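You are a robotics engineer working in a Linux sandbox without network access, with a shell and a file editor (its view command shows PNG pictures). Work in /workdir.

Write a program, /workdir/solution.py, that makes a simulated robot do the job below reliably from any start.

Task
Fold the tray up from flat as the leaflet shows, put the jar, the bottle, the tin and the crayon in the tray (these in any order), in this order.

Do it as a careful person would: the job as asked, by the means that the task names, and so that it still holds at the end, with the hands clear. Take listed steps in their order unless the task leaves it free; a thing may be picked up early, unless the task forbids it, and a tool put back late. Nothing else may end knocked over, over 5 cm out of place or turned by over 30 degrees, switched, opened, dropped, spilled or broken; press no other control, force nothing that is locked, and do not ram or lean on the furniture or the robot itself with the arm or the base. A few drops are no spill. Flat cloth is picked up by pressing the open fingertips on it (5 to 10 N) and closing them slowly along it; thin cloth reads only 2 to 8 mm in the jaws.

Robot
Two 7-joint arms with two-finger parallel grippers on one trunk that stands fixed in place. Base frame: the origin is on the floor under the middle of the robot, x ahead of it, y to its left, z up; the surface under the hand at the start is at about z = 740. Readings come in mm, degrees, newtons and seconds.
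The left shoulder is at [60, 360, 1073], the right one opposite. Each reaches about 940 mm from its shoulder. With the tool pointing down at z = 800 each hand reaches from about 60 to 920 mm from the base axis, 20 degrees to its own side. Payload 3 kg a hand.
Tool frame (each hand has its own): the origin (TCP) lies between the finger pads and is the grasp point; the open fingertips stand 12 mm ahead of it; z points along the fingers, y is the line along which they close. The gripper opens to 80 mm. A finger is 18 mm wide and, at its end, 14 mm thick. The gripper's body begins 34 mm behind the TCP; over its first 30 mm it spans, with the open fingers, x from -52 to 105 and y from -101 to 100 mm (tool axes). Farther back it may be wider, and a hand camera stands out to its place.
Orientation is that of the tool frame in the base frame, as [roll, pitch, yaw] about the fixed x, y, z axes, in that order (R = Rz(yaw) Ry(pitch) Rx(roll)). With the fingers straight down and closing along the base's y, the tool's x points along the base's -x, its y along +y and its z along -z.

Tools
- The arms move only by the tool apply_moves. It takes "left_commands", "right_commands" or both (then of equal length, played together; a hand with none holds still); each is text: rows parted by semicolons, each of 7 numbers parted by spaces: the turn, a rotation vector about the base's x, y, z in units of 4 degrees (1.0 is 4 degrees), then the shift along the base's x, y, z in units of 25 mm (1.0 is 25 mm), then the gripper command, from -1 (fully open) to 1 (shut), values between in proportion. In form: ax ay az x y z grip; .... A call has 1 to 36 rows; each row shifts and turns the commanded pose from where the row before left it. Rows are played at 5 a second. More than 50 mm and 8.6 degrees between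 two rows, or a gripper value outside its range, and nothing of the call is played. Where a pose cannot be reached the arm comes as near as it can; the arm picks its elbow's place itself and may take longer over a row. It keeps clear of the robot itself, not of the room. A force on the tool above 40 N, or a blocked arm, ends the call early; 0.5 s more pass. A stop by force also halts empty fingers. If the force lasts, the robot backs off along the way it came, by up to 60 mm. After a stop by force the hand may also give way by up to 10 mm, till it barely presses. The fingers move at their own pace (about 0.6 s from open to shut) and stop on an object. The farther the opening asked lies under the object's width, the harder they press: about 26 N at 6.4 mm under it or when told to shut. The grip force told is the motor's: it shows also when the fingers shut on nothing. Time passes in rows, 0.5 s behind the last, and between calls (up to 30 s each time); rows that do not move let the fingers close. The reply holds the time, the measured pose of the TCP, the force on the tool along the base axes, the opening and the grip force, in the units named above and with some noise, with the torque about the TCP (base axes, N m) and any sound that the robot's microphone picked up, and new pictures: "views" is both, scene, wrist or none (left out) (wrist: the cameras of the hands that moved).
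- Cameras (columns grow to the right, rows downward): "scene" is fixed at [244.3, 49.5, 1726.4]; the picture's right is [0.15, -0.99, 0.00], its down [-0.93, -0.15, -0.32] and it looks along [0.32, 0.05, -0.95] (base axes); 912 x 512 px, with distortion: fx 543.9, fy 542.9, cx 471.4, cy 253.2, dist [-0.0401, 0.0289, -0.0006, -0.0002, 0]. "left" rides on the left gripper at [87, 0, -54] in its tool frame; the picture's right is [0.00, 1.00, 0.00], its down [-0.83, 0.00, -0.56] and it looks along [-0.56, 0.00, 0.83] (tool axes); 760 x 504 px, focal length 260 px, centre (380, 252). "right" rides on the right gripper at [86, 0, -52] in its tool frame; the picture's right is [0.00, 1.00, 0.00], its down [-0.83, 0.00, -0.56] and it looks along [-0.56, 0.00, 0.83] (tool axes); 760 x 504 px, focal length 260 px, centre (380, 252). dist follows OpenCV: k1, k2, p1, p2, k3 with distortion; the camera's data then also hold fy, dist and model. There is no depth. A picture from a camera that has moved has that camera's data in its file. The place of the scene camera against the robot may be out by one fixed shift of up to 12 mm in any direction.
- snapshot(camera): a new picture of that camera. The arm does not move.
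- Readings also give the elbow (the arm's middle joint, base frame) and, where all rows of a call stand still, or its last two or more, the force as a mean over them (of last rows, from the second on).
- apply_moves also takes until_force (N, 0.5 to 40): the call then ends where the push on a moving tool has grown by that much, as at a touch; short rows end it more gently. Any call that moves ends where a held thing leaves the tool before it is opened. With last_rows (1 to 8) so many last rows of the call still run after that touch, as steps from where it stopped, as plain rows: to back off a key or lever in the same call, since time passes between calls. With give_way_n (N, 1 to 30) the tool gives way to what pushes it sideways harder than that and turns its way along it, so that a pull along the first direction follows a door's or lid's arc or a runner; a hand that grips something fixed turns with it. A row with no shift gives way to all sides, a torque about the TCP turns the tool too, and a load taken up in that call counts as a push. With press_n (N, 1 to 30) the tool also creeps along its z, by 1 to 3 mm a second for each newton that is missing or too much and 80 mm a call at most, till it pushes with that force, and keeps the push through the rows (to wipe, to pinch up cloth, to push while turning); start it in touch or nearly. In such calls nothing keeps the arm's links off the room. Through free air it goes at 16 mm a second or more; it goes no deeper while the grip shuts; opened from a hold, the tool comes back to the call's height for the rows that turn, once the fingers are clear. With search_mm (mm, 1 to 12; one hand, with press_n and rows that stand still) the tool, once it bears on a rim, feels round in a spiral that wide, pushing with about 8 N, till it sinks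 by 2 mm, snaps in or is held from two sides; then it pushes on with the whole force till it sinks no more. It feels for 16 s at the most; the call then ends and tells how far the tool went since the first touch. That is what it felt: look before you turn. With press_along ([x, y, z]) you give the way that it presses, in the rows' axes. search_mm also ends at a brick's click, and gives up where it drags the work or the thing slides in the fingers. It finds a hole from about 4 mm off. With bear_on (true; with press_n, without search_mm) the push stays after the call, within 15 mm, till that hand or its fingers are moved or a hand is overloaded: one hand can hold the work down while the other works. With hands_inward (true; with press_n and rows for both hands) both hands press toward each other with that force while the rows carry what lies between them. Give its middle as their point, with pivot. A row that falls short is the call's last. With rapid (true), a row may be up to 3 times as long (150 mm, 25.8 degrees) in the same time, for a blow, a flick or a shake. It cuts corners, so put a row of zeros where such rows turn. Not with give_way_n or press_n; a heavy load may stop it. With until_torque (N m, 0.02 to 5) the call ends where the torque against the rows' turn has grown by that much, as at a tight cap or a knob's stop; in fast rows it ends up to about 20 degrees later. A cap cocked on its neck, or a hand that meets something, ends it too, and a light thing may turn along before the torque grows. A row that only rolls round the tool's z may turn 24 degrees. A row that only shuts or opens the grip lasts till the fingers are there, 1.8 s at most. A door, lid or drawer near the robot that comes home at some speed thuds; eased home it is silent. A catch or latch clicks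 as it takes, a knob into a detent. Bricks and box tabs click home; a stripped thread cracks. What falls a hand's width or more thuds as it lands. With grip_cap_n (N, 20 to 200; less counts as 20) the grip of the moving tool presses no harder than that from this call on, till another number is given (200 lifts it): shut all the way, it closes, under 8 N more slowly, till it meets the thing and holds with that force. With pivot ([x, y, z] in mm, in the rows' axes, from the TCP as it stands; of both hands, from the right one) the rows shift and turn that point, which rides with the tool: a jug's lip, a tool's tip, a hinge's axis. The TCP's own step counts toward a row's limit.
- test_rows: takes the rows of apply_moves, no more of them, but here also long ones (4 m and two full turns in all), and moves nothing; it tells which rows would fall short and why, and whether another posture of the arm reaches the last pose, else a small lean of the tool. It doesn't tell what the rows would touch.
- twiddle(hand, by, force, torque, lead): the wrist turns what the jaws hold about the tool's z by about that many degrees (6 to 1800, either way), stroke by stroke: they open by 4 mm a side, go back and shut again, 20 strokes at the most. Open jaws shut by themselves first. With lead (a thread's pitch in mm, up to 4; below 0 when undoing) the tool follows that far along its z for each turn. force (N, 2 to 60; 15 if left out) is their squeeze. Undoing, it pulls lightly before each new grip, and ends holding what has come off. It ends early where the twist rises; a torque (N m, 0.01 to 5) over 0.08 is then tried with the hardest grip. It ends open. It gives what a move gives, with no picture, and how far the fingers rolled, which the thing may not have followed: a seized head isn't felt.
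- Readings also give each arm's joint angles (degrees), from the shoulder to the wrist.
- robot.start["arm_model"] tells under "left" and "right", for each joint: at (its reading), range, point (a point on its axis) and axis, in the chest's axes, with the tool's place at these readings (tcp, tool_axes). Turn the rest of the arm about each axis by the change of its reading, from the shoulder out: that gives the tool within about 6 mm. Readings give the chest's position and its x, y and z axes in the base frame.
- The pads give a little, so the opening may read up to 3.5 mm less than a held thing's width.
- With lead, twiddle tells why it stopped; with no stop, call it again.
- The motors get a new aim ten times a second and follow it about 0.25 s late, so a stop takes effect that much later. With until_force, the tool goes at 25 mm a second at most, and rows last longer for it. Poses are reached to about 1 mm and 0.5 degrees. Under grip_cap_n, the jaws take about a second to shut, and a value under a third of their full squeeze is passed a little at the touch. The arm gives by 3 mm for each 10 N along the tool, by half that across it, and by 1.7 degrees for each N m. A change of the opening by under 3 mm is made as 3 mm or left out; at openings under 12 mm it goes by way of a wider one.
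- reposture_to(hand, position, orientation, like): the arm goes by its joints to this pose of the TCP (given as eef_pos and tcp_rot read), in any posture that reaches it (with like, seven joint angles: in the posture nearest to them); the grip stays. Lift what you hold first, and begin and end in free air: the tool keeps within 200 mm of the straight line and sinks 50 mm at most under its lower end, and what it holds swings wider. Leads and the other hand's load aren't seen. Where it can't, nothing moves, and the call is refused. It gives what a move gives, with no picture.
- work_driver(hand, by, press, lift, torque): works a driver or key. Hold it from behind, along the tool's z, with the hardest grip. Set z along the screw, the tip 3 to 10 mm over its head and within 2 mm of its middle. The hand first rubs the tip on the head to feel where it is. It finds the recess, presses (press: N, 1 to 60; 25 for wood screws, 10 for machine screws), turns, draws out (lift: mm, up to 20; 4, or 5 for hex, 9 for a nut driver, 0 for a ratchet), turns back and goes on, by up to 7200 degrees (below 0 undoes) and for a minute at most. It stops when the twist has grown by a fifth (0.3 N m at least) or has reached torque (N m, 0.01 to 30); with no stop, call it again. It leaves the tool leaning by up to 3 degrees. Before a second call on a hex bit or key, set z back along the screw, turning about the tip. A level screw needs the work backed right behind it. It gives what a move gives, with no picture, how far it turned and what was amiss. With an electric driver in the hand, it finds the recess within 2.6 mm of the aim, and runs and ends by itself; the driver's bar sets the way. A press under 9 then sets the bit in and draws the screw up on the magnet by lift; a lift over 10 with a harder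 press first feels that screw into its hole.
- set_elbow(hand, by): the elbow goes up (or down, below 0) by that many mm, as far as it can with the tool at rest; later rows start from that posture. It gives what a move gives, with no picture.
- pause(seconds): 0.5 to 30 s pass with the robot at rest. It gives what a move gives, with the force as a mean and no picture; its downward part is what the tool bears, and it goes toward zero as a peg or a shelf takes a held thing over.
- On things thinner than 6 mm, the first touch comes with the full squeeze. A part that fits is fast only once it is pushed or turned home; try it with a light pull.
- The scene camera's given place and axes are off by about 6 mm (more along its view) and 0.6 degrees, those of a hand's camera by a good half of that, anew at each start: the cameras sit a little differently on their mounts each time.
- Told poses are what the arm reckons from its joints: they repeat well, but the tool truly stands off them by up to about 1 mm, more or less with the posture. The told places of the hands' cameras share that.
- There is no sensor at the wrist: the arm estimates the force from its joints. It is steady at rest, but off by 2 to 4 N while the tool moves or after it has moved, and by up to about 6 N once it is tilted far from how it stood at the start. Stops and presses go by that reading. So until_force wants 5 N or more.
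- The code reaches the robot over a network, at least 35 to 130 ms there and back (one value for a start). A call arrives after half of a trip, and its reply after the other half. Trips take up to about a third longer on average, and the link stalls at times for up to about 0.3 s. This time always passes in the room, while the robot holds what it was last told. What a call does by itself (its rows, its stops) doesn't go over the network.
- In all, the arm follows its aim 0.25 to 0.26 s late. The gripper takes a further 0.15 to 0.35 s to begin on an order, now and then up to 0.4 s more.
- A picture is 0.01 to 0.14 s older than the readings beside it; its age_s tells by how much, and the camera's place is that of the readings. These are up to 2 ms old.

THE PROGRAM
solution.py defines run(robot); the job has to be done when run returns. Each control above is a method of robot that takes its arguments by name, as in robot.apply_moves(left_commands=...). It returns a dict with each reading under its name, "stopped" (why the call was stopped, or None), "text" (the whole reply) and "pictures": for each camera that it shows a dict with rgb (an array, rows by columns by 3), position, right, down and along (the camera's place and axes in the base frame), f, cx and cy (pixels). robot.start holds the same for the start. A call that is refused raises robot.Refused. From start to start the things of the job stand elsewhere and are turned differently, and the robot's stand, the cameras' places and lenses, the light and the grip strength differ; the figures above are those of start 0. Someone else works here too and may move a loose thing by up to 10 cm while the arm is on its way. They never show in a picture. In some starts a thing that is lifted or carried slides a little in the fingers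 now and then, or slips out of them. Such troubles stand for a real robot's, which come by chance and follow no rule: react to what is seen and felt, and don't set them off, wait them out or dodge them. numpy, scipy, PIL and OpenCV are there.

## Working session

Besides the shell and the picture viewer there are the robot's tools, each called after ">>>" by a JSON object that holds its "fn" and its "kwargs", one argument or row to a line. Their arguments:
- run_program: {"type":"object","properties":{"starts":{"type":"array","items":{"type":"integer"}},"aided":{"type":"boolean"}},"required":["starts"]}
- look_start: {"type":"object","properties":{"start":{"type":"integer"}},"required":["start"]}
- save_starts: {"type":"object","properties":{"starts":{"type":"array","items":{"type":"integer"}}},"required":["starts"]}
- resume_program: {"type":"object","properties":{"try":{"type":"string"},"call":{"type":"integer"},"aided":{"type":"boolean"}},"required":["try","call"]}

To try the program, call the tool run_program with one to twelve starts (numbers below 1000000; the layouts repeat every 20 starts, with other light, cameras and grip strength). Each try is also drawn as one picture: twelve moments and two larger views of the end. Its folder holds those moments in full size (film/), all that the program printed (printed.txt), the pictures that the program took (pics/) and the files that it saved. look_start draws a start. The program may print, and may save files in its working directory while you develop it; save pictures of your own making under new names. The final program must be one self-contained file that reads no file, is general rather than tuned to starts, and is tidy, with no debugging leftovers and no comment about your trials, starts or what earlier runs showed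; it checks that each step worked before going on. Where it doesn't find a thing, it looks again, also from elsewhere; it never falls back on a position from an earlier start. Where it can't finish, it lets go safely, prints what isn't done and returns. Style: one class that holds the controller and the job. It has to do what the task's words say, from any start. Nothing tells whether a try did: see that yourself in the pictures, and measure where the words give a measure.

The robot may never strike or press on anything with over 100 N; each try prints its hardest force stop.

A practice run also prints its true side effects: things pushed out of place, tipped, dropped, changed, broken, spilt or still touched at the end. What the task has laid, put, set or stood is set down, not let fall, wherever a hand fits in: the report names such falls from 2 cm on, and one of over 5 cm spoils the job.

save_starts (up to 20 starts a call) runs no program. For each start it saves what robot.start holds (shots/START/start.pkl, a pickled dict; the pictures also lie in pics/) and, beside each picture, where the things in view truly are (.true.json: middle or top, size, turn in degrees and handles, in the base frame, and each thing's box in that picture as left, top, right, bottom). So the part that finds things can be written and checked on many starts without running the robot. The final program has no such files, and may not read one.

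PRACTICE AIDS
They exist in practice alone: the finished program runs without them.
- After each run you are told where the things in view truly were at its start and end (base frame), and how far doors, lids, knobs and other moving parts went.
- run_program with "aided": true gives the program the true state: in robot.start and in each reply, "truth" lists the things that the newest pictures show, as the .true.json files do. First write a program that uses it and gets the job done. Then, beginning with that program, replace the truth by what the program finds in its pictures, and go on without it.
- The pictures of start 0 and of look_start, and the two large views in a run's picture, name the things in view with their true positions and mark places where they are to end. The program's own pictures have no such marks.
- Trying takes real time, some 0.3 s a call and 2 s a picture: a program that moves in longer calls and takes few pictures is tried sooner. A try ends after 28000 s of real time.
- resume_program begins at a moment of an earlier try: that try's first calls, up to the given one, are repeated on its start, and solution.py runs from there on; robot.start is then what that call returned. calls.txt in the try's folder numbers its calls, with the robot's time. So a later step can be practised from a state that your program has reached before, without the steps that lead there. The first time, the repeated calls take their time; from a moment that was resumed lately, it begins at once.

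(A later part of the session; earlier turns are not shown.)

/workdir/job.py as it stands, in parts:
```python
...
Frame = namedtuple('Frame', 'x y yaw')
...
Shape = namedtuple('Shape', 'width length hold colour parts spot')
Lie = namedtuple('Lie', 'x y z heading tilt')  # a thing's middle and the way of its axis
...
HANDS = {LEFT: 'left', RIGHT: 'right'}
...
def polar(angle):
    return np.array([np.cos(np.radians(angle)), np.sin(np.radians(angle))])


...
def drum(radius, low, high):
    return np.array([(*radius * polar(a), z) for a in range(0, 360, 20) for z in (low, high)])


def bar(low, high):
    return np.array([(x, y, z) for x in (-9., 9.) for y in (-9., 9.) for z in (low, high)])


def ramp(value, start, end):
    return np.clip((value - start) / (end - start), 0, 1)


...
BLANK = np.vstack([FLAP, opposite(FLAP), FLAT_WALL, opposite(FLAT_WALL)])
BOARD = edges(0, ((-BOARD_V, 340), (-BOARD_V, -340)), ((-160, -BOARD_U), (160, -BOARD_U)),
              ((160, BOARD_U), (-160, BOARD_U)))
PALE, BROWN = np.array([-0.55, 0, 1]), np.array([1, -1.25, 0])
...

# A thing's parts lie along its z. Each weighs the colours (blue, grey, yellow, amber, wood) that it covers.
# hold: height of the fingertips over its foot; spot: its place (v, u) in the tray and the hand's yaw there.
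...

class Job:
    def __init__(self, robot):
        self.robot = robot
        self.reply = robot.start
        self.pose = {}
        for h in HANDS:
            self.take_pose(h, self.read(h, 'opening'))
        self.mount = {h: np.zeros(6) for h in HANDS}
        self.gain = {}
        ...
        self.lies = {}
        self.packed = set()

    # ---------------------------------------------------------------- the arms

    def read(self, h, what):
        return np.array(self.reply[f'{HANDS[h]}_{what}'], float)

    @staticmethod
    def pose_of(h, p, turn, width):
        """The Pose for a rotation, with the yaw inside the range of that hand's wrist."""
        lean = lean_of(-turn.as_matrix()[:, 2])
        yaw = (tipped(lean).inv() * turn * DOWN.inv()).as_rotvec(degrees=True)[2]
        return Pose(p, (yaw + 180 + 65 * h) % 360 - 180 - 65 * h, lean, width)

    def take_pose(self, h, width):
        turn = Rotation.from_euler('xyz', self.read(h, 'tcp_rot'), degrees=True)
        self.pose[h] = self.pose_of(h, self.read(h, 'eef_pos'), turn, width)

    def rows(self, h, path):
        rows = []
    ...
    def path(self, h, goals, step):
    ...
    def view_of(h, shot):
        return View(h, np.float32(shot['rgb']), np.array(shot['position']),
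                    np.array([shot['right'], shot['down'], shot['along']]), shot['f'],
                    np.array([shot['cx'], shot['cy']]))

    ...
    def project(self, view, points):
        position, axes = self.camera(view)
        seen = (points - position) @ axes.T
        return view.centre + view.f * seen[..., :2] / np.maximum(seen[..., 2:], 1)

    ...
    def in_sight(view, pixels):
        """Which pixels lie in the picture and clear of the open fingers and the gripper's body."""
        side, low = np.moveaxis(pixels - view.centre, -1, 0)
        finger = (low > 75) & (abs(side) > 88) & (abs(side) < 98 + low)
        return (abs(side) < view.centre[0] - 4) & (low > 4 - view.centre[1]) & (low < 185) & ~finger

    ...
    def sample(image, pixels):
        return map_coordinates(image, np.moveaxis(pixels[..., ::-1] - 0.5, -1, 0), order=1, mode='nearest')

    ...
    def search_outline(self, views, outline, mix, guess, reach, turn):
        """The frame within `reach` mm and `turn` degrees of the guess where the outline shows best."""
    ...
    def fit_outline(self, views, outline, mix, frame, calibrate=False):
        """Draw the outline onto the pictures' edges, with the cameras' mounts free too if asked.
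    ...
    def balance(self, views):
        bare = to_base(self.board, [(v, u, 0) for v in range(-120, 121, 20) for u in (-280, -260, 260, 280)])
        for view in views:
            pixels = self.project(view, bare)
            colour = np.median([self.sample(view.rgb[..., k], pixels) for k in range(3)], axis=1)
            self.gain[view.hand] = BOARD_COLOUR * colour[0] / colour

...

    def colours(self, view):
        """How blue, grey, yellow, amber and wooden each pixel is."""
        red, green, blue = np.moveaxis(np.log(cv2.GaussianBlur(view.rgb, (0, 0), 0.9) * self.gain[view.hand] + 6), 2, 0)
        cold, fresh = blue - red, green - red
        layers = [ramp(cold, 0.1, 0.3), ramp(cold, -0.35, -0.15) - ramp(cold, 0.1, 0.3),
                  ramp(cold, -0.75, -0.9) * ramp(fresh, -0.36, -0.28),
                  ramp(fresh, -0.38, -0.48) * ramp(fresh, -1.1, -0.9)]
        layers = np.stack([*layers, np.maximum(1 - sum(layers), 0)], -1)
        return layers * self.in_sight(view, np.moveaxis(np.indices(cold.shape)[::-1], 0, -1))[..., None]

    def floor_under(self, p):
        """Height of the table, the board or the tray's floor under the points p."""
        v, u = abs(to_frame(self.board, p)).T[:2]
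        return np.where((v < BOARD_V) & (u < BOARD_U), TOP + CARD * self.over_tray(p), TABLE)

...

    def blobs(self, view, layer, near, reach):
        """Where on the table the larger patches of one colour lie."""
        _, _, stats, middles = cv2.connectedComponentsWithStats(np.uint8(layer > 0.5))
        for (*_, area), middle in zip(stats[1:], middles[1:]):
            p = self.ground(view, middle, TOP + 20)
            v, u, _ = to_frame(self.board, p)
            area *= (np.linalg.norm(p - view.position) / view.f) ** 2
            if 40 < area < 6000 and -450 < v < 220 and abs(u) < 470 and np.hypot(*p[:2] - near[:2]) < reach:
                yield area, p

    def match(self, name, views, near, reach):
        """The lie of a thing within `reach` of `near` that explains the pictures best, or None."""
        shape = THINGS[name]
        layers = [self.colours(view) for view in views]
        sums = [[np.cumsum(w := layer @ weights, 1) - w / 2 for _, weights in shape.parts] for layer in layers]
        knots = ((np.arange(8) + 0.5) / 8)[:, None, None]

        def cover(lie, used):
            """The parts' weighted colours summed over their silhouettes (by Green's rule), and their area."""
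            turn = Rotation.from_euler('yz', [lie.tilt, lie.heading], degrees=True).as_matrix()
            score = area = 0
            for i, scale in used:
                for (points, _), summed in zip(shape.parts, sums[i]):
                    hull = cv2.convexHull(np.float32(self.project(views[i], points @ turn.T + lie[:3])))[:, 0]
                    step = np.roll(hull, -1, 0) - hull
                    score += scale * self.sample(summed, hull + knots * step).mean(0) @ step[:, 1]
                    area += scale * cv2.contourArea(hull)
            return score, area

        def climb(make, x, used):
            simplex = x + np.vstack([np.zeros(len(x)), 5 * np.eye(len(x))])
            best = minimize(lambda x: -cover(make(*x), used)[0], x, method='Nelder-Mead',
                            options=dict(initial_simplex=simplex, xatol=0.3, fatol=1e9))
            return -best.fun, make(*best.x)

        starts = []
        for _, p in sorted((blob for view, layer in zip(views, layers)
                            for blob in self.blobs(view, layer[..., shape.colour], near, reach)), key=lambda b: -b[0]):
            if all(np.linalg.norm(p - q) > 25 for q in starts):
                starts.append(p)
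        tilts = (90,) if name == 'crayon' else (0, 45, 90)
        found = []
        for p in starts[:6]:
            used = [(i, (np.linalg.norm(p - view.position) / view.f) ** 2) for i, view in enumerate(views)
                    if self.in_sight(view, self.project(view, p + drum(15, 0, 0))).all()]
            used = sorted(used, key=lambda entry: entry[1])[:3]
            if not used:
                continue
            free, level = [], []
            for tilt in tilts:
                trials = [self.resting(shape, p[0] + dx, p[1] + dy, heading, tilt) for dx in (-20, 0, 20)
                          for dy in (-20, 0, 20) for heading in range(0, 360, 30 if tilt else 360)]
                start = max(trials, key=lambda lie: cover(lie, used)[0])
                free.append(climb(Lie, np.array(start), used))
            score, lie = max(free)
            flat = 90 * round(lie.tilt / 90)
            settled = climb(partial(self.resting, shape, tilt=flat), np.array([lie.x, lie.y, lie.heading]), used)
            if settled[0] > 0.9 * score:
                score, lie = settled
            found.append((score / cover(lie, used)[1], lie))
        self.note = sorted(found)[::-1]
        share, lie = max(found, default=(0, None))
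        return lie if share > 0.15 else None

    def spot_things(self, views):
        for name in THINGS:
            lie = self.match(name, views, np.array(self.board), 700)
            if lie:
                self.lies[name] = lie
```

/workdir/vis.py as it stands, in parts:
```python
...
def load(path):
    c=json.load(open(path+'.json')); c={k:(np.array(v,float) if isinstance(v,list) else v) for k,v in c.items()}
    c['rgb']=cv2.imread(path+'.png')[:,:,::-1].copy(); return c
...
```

```bash
cd /workdir && cat t4.py && cat mont.py
```

```text
import pickle,time,sys
from job import *
np.set_printoptions(precision=1,suppress=True,linewidth=200)
for st in (22,26,27,33):
    V,T=pickle.load(open(f'runs/038_start{st}/views.pkl','rb'))
    J=Job.__new__(Job); J.mount={h:np.zeros(6) for h in HANDS}; J.gain={}
    views=lambda I:[J.view_of(V[i][1],V[i][2]) for i in I]
    f=J.search_outline(views((0,1)),BLANK,PALE,Frame(680,0,0),280,30)
    I=(0,1,2,12,10,11,20,21)
    J.tray,q=J.fit_outline(views(I),BLANK,PALE,f,True)
    J.board,q2=J.fit_outline(views((11,21)),BOARD,BROWN,J.search_outline(views((11,21)),BOARD,BROWN,J.tray,120,20))
    J.balance(views((11,21))); print(st,'%.2f %.2f'%(q,q2),to_frame(J.tray,[*J.board[:2],0]),J.wall_angle(views([11])[0],-1),J.wall_angle(views([11])[0],1))
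    for n in THINGS:
        c=np.array(T[n]['centre'],float); print('  ',n,'yaw',T[n]['yaw'],'tilt',T[n]['tilt'],end=' ')
        for vs,r in ((views(I),700),([J.view_of(v[1],v[2]) for v in V if v[0]==n],120)):
            t=time.time(); l=J.match(n,vs,c,r)
            print('|',np.array(l)-np.r_[c,0,0] if l else None,*['%.2f'%s for s,_ in J.note[:4]],'%.1fs'%(time.time()-t),end=' ')
        print()
import sys,glob,cv2,numpy as np
# mont.py run camera [cols] [scale] [x0 y0 x1 y1] ; optional IDX env
import os
run=glob.glob('runs/%s*'%sys.argv[1])[0]; cam=sys.argv[2]
cols=int(sys.argv[3]) if len(sys.argv)>3 else 3; sc=float(sys.argv[4]) if len(sys.argv)>4 else 0.5
box=list(map(int,sys.argv[5:9])) if len(sys.argv)>8 else None
fs=sorted(glob.glob(f'{run}/film/*.png' if cam=='film' else f'{run}/pics/*_{cam}.png'))
if 'IDX' in os.environ: fs=eval('[fs[i] for i in %s]'%os.environ['IDX']) if ',' in os.environ['IDX'] and ':' not in os.environ['IDX'] else eval('fs[%s]'%os.environ['IDX'])
ims=[]
for f in fs:
    a=cv2.imread(f)
    if box: a=a[box[1]:box[3],box[0]:box[2]]
    a=cv2.resize(a,None,fx=sc,fy=sc,interpolation=cv2.INTER_AREA if sc<1 else cv2.INTER_CUBIC)
    cv2.putText(a,os.path.basename(f)[:-4],(3,14),0,0.45,(0,0,255),1); ims.append(a)
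while len(ims)%cols: ims.append(ims[0]*0)
cv2.imwrite('tmp/m.jpg',np.vstack([np.hstack(ims[i:i+cols]) for i in range(0,len(ims),cols)]))
```

View /workdir/start0/pics/000_scene.png

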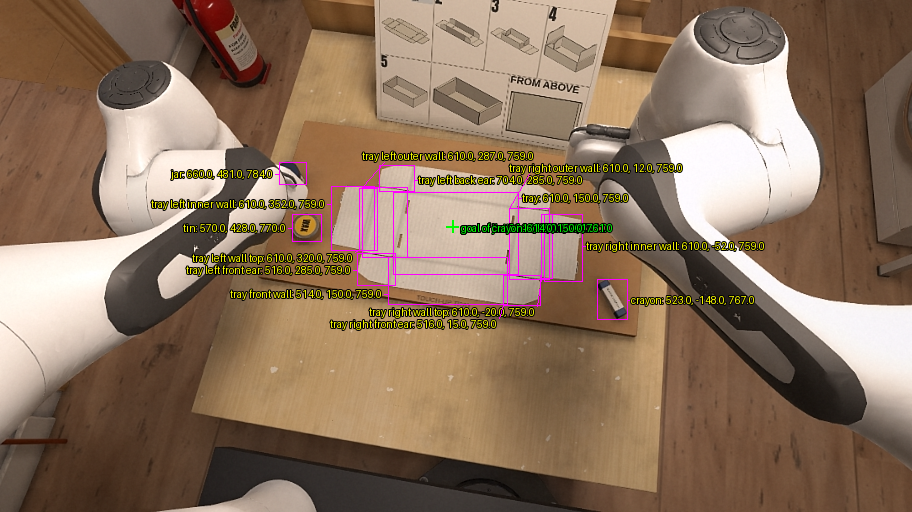

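```bash
cd /workdir && cat > tmp/items.py <<'E'
import json,glob,numpy as np
for s in range(20):
    f=glob.glob(f'shots/{s}/pics/*scene*.true.json') or glob.glob(f'shots/{s}/*scene*.true.json')
    T=json.load(open(f[0])); T=T if isinstance(T,list) else T.get('things',T)
    T={t['name']:t for t in T}
    tr=T['tray']; e=np.array(T['tray left outer wall']['pivot'][:2])-T['tray right outer wall']['pivot'][:2]; yaw=np.degrees(np.arctan2(e[1],e[0]))%180-90
    c,sn=np.cos(np.radians(yaw)),np.sin(np.radians(yaw))
    out=f"{s:2d} tray {tr['centre'][0]:.0f} {tr['centre'][1]:.0f} y{yaw:.0f} |"
    for n in ('jar','tin','bottle','crayon'):
        t=T.get(n)
        if not t: out+=f' {n} -- |'; continue
        d=np.array(t['centre'][:2])-tr['centre'][:2]
        out+=f" {n[0]} v{d[0]*c+d[1]*sn-25:.0f} u{-d[0]*sn+d[1]*c:.0f} z{t['centre'][2]:.0f} y{t['yaw']:.0f} t{t['tilt']:.0f} |"
    print(out)
print(T['jar'],T['crayon'],T.keys())
E
python3 tmp/items.py; cat runs/038_start27/printed.txt | head; ls runs | tail -8
```

```text
 0 tray 610 150 y0 | j v25 u331 z784 y-46 t0 | t v-65 u278 z770 y-179 t0 | b v136 u-257 z784 y103 t0 | c v-112 u-298 z767 y35 t0 |
  T F=-0 | 694 93 759 y-92 t0
  T F=-0 | 694 93 759 y-92 t0
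034_start0
035_start0
036_start0
037_start0
038_start22
038_start26
038_start27
038_start33Traceback (most recent call last):
  File "/workdir/tmp/items.py", line 6, in <module>
    tr=T['tray']; e=np.array(T['tray left outer wall']['pivot'][:2])-T['tray right outer wall']['pivot'][:2]; yaw=np.degrees(np.arctan2(e[1],e[0]))%180-90
                                                                     ~^^^^^^^^^^^^^^^^^^^^^^^^^
KeyError: 'tray right outer wall'
```

```bash
cd /workdir && cat > tmp/items.py <<'E'
import json,glob,numpy as np
for s in range(20):
    T={}
    for f in glob.glob(f'shots/{s}/pics/*.true.json')+glob.glob(f'shots/{s}/*.true.json'):
        L=json.load(open(f)); L=L if isinstance(L,list) else L.get('things',L)
        T.update({t['name']:t for t in L})
    tr=T['tray']; yaw=(tr['yaw']+180)%180-90
    c,sn=np.cos(np.radians(yaw)),np.sin(np.radians(yaw))
    out=f"{s:2d} tray {tr['centre'][0]:.0f} {tr['centre'][1]:.0f} y{yaw:.0f} |"
    for n in ('jar','tin','bottle','crayon'):
        t=T.get(n)
        if not t: out+=f' {n} -- |'; continue
        d=np.array(t['centre'][:2])-tr['centre'][:2]
        out+=f" {n[0]} v{d[0]*c+d[1]*sn-25:.0f} u{-d[0]*sn+d[1]*c:.0f} z{t['centre'][2]:.0f} y{t['yaw']:.0f} t{t['tilt']:.0f} |"
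    print(out)
print(T['jar'],T['crayon'],T.keys())
E
python3 tmp/items.py
```

```text
 0 tray 610 150 y0 | j v25 u331 z784 y-46 t0 | t v-65 u278 z770 y-179 t0 | b v136 u-257 z784 y103 t0 | c v-112 u-298 z767 y35 t0 |
 1 tray 597 -42 y-2 | j v68 u276 z784 y14 t0 | t v-164 u231 z770 y72 t0 | b v70 u-299 z784 y-58 t0 | c v-114 u-340 z767 y121 t0 |
 2 tray 595 75 y0 | j v122 u233 z784 y155 t0 | t v-70 u331 z770 y-21 t0 | b v131 u-275 z784 y-33 t0 | c v-85 u-356 z765 y82 t28 |
 3 tray 706 117 y0 | j v94 u345 z784 y122 t0 | t v-109 u269 z770 y76 t0 | b v24 u-277 z784 y-127 t0 | c v-72 u-327 z767 y159 t0 |
 4 tray 658 41 y0 | j v134 u242 z784 y-125 t0 | t v-150 u318 z770 y179 t0 | b v103 u-312 z784 y117 t0 | c v-132 u-291 z767 y115 t0 |
 5 tray 695 131 y-2 | j v126 u258 z784 y117 t0 | t v-153 u239 z770 y-93 t0 | b v99 u-268 z784 y-49 t0 | c v-168 u-276 z767 y-59 t0 |
 6 tray 750 57 y-1 | j v104 u284 z784 y-35 t0 | t v-157 u251 z770 y-96 t0 | b v80 u-282 z784 y98 t0 | c v-74 u-329 z767 y-171 t0 |
 7 tray 694 94 y-2 | j v56 u402 z761 y177 t90 | t v-94 u324 z770 y26 t0 | b v87 u-327 z784 y-102 t0 | c v-136 u-366 z749 y173 t90 |
 8 tray 693 -69 y-3 | j v132 u231 z784 y-31 t0 | t v-138 u221 z770 y131 t0 | b v129 u-282 z784 y-79 t0 | c v-139 u-315 z767 y-175 t0 |
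 9 tray 702 162 y1 | j v62 u336 z784 y-2 t0 | t v-140 u293 z770 y39 t0 | b v129 u-332 z784 y102 t0 | c v-96 u-338 z767 y82 t0 |
10 tray 703 -35 y1 | j v117 u333 z784 y-38 t0 | t v-127 u226 z770 y-118 t0 | b v-14 u-276 z784 y-4 t0 | c v-85 u-327 z767 y64 t0 |
11 tray 597 -21 y1 | j v-20 u349 z784 y7 t0 | t v-136 u290 z770 y131 t0 | b v117 u-309 z784 y63 t0 | c v-122 u-282 z767 y-137 t0 |
12 tray 648 97 y-1 | j v5 u305 z784 y-105 t0 | t v-135 u331 z770 y61 t0 | b v14 u-291 z784 y16 t0 | c v-108 u-343 z767 y-23 t0 |
13 tray 603 132 y-1 | j v45 u264 z784 y-171 t0 | t v-140 u362 z764 y81 t41 | b v14 u-343 z784 y142 t0 | c v-161 u-232 z767 y13 t0 |
14 tray 653 -52 y-1 | j v138 u304 z784 y-32 t0 | t v-51 u292 z770 y180 t0 | b v134 u-253 z784 y-88 t0 | c v-132 u-252 z767 y-99 t0 |
15 tray 700 110 y-1 | j v-37 u321 z784 y-76 t0 | t v-137 u290 z770 y-79 t0 | b v106 u-265 z784 y179 t0 | c v-119 u-249 z767 y112 t0 |
16 tray 656 -19 y0 | j v-36 u284 z784 y-80 t0 | t v-128 u241 z770 y73 t0 | b v-29 u-280 z784 y5 t0 | c v-99 u-328 z767 y-174 t0 |
17 tray 694 19 y0 | j v10 u302 z784 y-56 t0 | t v-157 u289 z770 y-22 t0 | b v76 u-291 z784 y29 t0 | c v-90 u-341 z767 y123 t0 |
18 tray 642 26 y-1 | j v35 u281 z784 y-85 t0 | t v-119 u361 z764 y123 t41 | b v25 u-287 z784 y-96 t0 | c v-104 u-328 z767 y-125 t0 |
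19 tray 696 38 y-2 | j v118 u319 z784 y-8 t0 | t v-77 u318 z770 y157 t0 | b v95 u-329 z784 y49 t0 | c v-155 u-325 z767 y-153 t0 |
{'name': 'jar', 'centre': [850.0, 352.0, 784.0], 'size': [45.0, 45.0, 52.0], 'yaw': -8.0, 'tilt': 0, 'foot_top_z': [758.0, 809.0], 'box': [414, 304, 447, 348]} {'name': 'crayon', 'centre': [555.0, -282.0, 767.0], 'size': [70.0, 18.0, 18.0], 'yaw': -153.0, 'tilt': 0, 'foot_top_z': [758.0, 776.0]} dict_keys(['tray', 'jar', 'tray inside', 'bottle', 'tin', 'crayon', 'tray left inner wall', 'tray left front ear', 'tray left wall top', 'tray left outer wall', 'tray right inner wall', 'tray left back ear', 'tray right wall top', 'tray right outer wall', 'tray right front ear', 'tray front wall'])
```

```bash
cd /workdir && cat > tmp/crops.py <<'E'
import pickle,sys; sys.path.insert(0,'/workdir')
from job import *
rows=[]
for st in (22,26,27,33):
    V,T=pickle.load(open(f'runs/038_start{st}/views.pkl','rb'))
    J=Job.__new__(Job); J.mount={h:np.zeros(6) for h in HANDS}
    row=[]
    for n in ('jar','tin','bottle','crayon'):
        for k,v in enumerate([v for v in V if v[0]==n]):
            if k==1: continue
            w=J.view_of(v[1],v[2]); p=J.project(w,np.array(T[n]['centre'],float)); d=np.linalg.norm(w.position-T[n]['centre']); r=int(55*260/d)
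            im=cv2.getRectSubPix(np.uint8(w.rgb),(2*r,2*r),tuple(map(float,p)))
            row.append(cv2.resize(im,(190,190),interpolation=cv2.INTER_CUBIC))
    rows.append(np.hstack(row))
cv2.imwrite('tmp/m.jpg',np.vstack(rows)[...,::-1])
E
python3 tmp/crops.py
```

```text
(no output)
```

View /workdir/tmp/m.jpg

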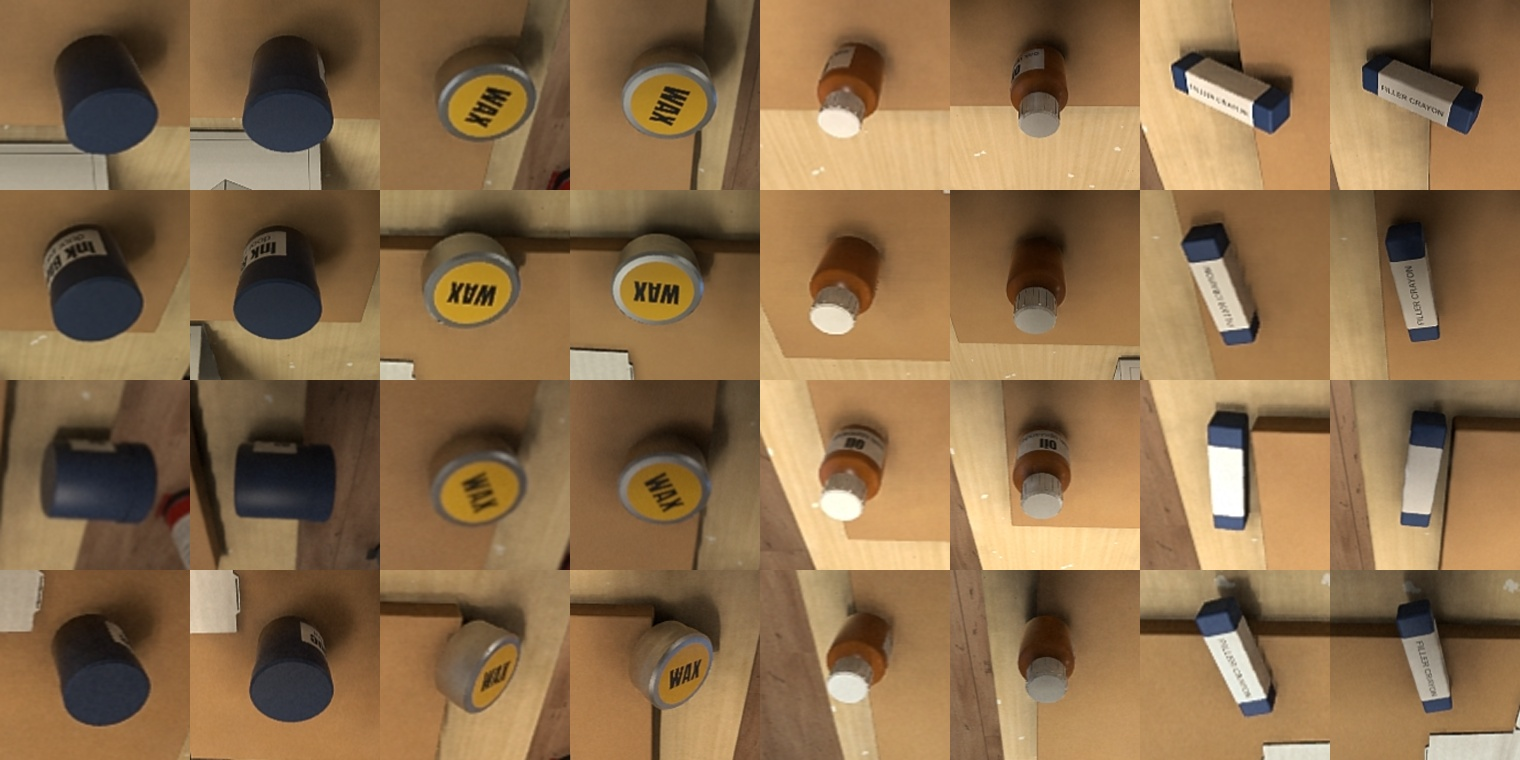

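```bash
cd /workdir && cat > tmp/crops.py <<'E'
import pickle,sys; sys.path.insert(0,'/workdir')
from job import *
rows=[]
PAL=np.array([[0,0,255],[200,200,200],[255,255,0],[255,0,0],[0,90,0]],float)
for st in (22,26,27,33):
    V,T=pickle.load(open(f'runs/038_start{st}/views.pkl','rb'))
    J=Job.__new__(Job); J.mount={h:np.zeros(6) for h in HANDS}; J.gain={}
    views=lambda I:[J.view_of(V[i][1],V[i][2]) for i in I]
    f=J.search_outline(views((0,1)),BLANK,PALE,Frame(680,0,0),280,30)
    I=(0,1,2,12,10,11,20,21)
    J.tray,q=J.fit_outline(views(I),BLANK,PALE,f,True)
    J.board,q2=J.fit_outline(views((11,21)),BOARD,BROWN,J.search_outline(views((11,21)),BOARD,BROWN,J.tray,120,20))
    J.balance(views((11,21))); print(J.gain)
    row=[]
    for n in ('jar','tin','bottle','crayon'):
        for k,v in enumerate([v for v in V if v[0]==n]):
            if k==1: continue
            w=J.view_of(v[1],v[2]); p=J.project(w,np.array(T[n]['centre'],float)); d=np.linalg.norm(w.position-T[n]['centre']); r=int(55*260/d)
            im=cv2.getRectSubPix(np.uint8(np.clip(J.colours(w)@PAL,0,255)),(2*r,2*r),tuple(map(float,p)))
            row.append(cv2.resize(im,(190,190),interpolation=cv2.INTER_CUBIC))
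    rows.append(np.hstack(row))
cv2.imwrite('tmp/m.jpg',np.vstack(rows)[...,::-1])
E
python3 tmp/crops.py
```

```text
{1: array([1.        , 0.97216181, 1.02973303]), -1: array([1.        , 1.01070145, 1.10754342])}
{1: array([1.        , 0.97852055, 1.10231076]), -1: array([1.        , 0.99887294, 1.12375807])}
{1: array([1.        , 1.01268349, 1.10179132]), -1: array([1.        , 0.99491726, 1.0684284 ])}
{1: array([1.        , 1.02688951, 1.17451973]), -1: array([1.        , 0.9653214 , 1.03773351])}
```

View /workdir/tmp/m.jpg

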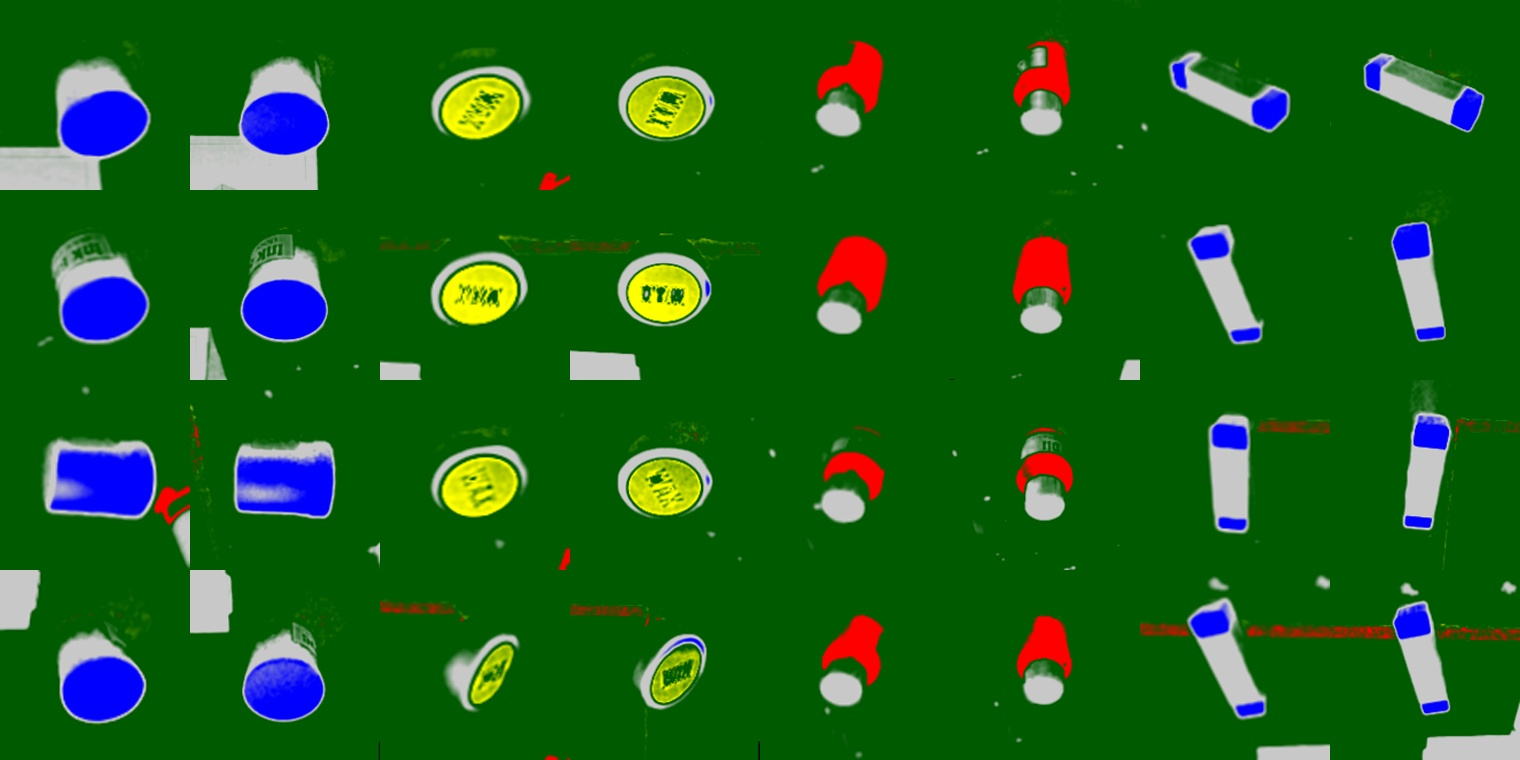

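```bash
cd /workdir && python3 - <<'E'
s=open('job.py').read()
a=s.index("# A thing's parts lie along"); b=s.index("class Job:")
s=s[:a]+'''# A thing's parts lie along its z. Each weighs the colours (navy, grey, yellow, amber, wood) that it covers.
# hold: height of the fingertips over its foot; spot: its place (v, u) in the tray and the hand's yaw there.
NAVY, GREY, YELLOW, AMBER = range(4)
THINGS = {
    'crayon': Shape(18, 70, 7, NAVY, [(bar(-35, -25), (2, -0.3, -1, -1, -0.6)), (bar(25, 35), (2, -0.3, -1, -1, -0.6)),
                                      (bar(-25, 25), (0, 0.4, -1, -1, -0.3))], (-20, -52, 90)),
    'tin': Shape(50, 24, 9, YELLOW, [(drum(20.5, 12, 12), (-1, -0.6, 2, -0.5, 0.2)),
                                     (drum(25, 12, 12), (0, 0.4, 0.2, -0.5, -0.3))], (-28, 36, 0)),
    'bottle': Shape(33, 52, 16, AMBER, [(drum(16.5, -26, 9), (-1, 0, 0, 2, -0.25)),
                                        (drum(10, 26, 26), (-1, 1, -1, -1, -1))], (30, -42, 0)),
    'jar': Shape(45, 52, 22, NAVY, [(drum(22.5, -26, 26), (2, -0.3, -1, -1, -0.4))], (30, 40, 0)),
}

# Points on the underside of the gripper's body and camera, in the tool's axes.
BODY = np.array([(x, y, -34.) for x in range(-30, 31, 15) for y in range(-100, 101, 10)]
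                + [(x, y, -40.) for x in (-52, 45, 60, 75, 90, 105) for y in range(-24, 25, 12)])


'''+s[b:]
a=s.index("    def colours(self"); b=s.index("    def floor_under")
s=s[:a]+'''    def colours(self, view):
        """How navy, grey, yellow, amber and wooden each pixel is."""
        red, green, blue = np.log(cv2.GaussianBlur(view.rgb, (0, 0), 0.9) * self.gain[view.hand] + 6).transpose(2, 0, 1)
        cold, fresh = blue - red, green - red
        seen = self.in_sight(view, np.indices(cold.shape)[::-1].transpose(1, 2, 0))
        navy = ramp(cold + 0.4 * (np.percentile(red[seen], 70) - red), 0.2, 0.4)
        layers = [navy, ramp(cold, -0.35, -0.15) * (1 - navy), ramp(cold, -0.75, -0.9) * ramp(fresh, -0.36, -0.28),
                  ramp(fresh, -0.4, -0.5) * ramp(fresh, -1.1, -0.9)]
        return np.stack([*layers, np.maximum(1 - sum(layers), 0)], -1) * seen[..., None]

'''+s[b:]
a=s.index("    @staticmethod\n    def half_height"); b=s.index("    def blobs")
s=s[:a]+'''    @staticmethod
    def resting(shape, floor, x, y, heading, tilt):
        return Lie(x, y, floor + abs(polar(tilt)) @ [shape.length / 2, shape.width / 2], heading, tilt)

'''+s[b:]
a=s.index("    def match(self"); b=s.index("    def spot_things")
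s=s[:a]+'''    def match(self, name, views, near, reach):
        """The lie of a thing within `reach` of `near` that explains the pictures best, or None."""
        shape = THINGS[name]
        solid = np.vstack([points for points, _ in shape.parts])
        halo = solid + 7 * np.sign(np.round(solid - solid.mean(0), 3)), -np.eye(5)[shape.colour]
        parts = shape.parts + [halo]
        layers = [self.colours(view) for view in views]
        sums = [[np.cumsum(w := layer @ weights, 1) - w / 2 for _, weights in parts] for layer in layers]
        knots = ((np.arange(8) + 0.5) / 8)[:, None, None]

        def cover(lie, used):
            """The parts' weighted colours summed over their silhouettes (by Green's rule), and the most possible."""
            turn = Rotation.from_euler('yz', [lie.tilt, lie.heading], degrees=True).as_matrix()
            score = most = 0
            for i, scale in used:
                for (points, weights), summed in zip(parts, sums[i]):
                    hull = cv2.convexHull(np.float32(self.project(views[i], points @ turn.T + lie[:3])))[:, 0]
                    step = np.roll(hull, -1, 0) - hull
                    score += scale * self.sample(summed, hull + knots * step).mean(0) @ step[:, 1]
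                    most += scale * cv2.contourArea(hull) * min(max(weights), 1)
            return score, most

        def climb(make, x, used):
            simplex = x + np.vstack([np.zeros(len(x)), 6 * np.eye(len(x))])
            best = minimize(lambda x: -cover(make(*x), used)[0], x, method='Nelder-Mead',
                            options=dict(initial_simplex=simplex, xatol=0.3, fatol=np.inf))
            return -best.fun, make(*best.x)

        def fits(p, used):
            """The best level lies about p and, where the floor has a step, the best leaning ones."""
            floors = set(self.floor_under(p + drum(40, 0, 0)))
            tilts = [(floor, tilt) for floor in floors for tilt in (90, 0)[:1 + (shape.length < 3 * shape.width)]]
            for floor, tilt in tilts + [(min(floors), 50)] * (len(floors) > 1):
                make = partial(self.resting, shape, floor)
                start = max(((p[0] + dx, p[1] + dy, heading) for dx in (-20, 0, 20) for dy in (-20, 0, 20)
                             for heading in range(0, 360, 30 if tilt else 360)),
                            key=lambda x: cover(make(*x, tilt), used)[0])
                if tilt % 90:
                    score, lie = climb(make, np.array([*start, tilt]), used)
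                    yield 0.93 * score, lie
                else:
                    yield climb(partial(make, tilt=tilt), np.array(start), used)

        starts, found = [], []
        for _, p in sorted((blob for view, layer in zip(views, layers)
                            for blob in self.blobs(view, layer[..., shape.colour], near, reach)), key=lambda b: -b[0]):
            used = [(i, (np.linalg.norm(p - view.position) / view.f) ** 2) for i, view in enumerate(views)
                    if self.in_sight(view, self.project(view, p + drum(15, 0, 0))).all()]
            if used and len(starts) < 8 and all(np.linalg.norm(p - q) > 25 for q in starts):
                starts.append(p)
                used = sorted(used, key=lambda entry: entry[1])[:3]
                score, lie = max(fits(p, used))
                found.append((score / max(cover(lie, used)[1], 1), lie))
        self.note = sorted(found)[::-1]
        share, lie = max(found, default=(0, None))
        return lie if share > 0.15 else None

'''+s[b:]
open('job.py','w').write(s)
E
python3 t4.py
```

```text
22 0.95 0.88 [  24.8    0.5 -758. ] 0.0 0.0
   crayon yaw 82.0 tilt 28 | [-1.9 -2.3 -0.4 82.5 61.6] 0.60 0.42 0.35 0.09 1.7s | [-3.6 -2.7  0.6 86.2 59.2] 0.45 -0.37 0.6s 
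   tin yaw -21.0 tilt 0 | [1.6 1.9 0.  2.9 0. ] 0.56 0.6s | [0.5 0.6 0.  3.5 0. ] 0.54 0.4s 
   bottle yaw -33.0 tilt 0 | [-1.3 -1.2  0.  -2.6  0. ] 0.57 0.00 -0.14 1.1s | [-4.4 -1.6  0.  -0.9  0. ] 0.42 0.2s 
   jar yaw 155.0 tilt 0 | [ 1.4 -1.1  0.  16.7  0. ] 0.70 -0.06 -0.13 -0.17 1.1s | [ 3.7 -0.2  0.   9.9  0. ] 0.61 0.3s 
26 0.98 0.76 [  24.9    0.3 -758. ] 0.0 52.0
   crayon yaw -171.0 tilt 0 | [26.2  1.2  1.6 88.6 52. ] 0.50 0.35 0.15 0.04 1.9s | [ 2.8 -1.1  0.   9.4 90. ] 0.52 0.20 0.7s 
   tin yaw -96.0 tilt 0 | [-0.7 -0.7  0.   2.5  0. ] 0.44 0.6s | [-1.5 -0.2  0.   4.4  0. ] 0.49 0.4s 
   bottle yaw 98.0 tilt 0 | [ 1.4 -1.1  0.   4.5  0. ] 0.58 0.58 0.25 0.23 2.2s | [ 0.9 -1.5  0.  -0.3  0. ] 0.62 0.2s 
   jar yaw -35.0 tilt 0 | [-617.9 -186.3  -21.5   90.    90. ] 0.54 0.46 0.43 0.24 1.4s | [0.6 0.4 0.  8.3 0. ] 0.54 0.2s 
27 0.97 0.56 [  25.1   -0.6 -758. ] 0.0 0.0
   crayon yaw 173.0 tilt 90 | [  0.8   2.4  18.  179.8  90. ] 0.29 0.09 0.02 0.00 2.4s | [  1.9  -0.2   0.  171.9  90. ] 0.57 0.54 0.8s 
   tin yaw 26.0 tilt 0 | [0.2 0.  0.  3.  0. ] 0.59 0.7s | [0.1 0.1 0.  7.  0. ] 0.53 0.4s 
   bottle yaw -102.0 tilt 0 | [ 2.1 -2.7  0.   2.1  0. ] 0.27 0.01 0.00 -0.19 1.5s | [-0.3 -0.2  0.   8.4  0. ] 0.30 0.5s 
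   jar yaw 177.0 tilt 90 | [ 3.9  0.7  1.5 92.2 90. ] 0.65 0.40 0.31 0.26 0.8s | [ 2.2 -1.   1.5 87.8 90. ] 0.71 0.06 0.3s 
33 0.91 0.60 [  24.6    1.6 -758. ] 0.0 0.5
   crayon yaw 13.0 tilt 0 | [169.  419.5   0.  169.3  90. ] 0.38 0.31 0.28 0.19 2.2s | [ 0.2  0.4  0.  12.8 90. ] 0.60 0.20 0.8s 
   tin yaw 81.0 tilt 41 | None 0.2s | None 0.14 0.5s 
   bottle yaw 142.0 tilt 0 | [-1.  -1.4  0.  -0.6  0. ] 0.33 0.02 1.0s | [-2.2 -0.7  0.  -1.5  0. ] 0.50 0.5s 
   jar yaw -171.0 tilt 0 | [1.4 0.9 0.  6.5 0. ] 0.66 0.66 0.66 0.01 1.6s | [ 0.9 -0.9  0.  14.2  0. ] 0.57 0.2s 
```

```bash
cd /workdir && cat > tmp/yel.py <<'E'
import pickle,sys; sys.path.insert(0,'/workdir')
from job import *
rows=[]
for st in (22,26,33):
    V,T=pickle.load(open(f'runs/038_start{st}/views.pkl','rb'))
    J=Job.__new__(Job); J.mount={h:np.zeros(6) for h in HANDS}; J.gain={}
    views=lambda I:[J.view_of(V[i][1],V[i][2]) for i in I]
    f=J.search_outline(views((0,1)),BLANK,PALE,Frame(680,0,0),280,30)
    I=(0,1,2,12,10,11,20,21)
    J.tray,q=J.fit_outline(views(I),BLANK,PALE,f,True)
    J.board,q2=J.fit_outline(views((11,21)),BOARD,BROWN,J.search_outline(views((11,21)),BOARD,BROWN,J.tray,120,20))
    J.balance(views((11,21)))
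    row=[]
    for i in (0,2,6,7):
        w=views([i])[0]
        r,g,b=np.log(cv2.GaussianBlur(w.rgb,(0,0),0.9)*J.gain[w.hand]+6).transpose(2,0,1)
        y=(g-r)-0.42*(b-r)
        im=np.uint8(w.rgb*0.7); im[y>0.06]=(0,120,0); im[y>0.10]=(0,255,255); im[y>0.16]=(255,255,0); im[J.colours(w)[...,0]>0.5]=(0,0,255)
        row.append(cv2.resize(im,None,fx=.55,fy=.55,interpolation=cv2.INTER_AREA))
    rows.append(np.hstack(row))
cv2.imwrite('tmp/m.jpg',np.vstack(rows)[...,::-1])
E
python3 tmp/yel.py
```

```text
(no output)
```

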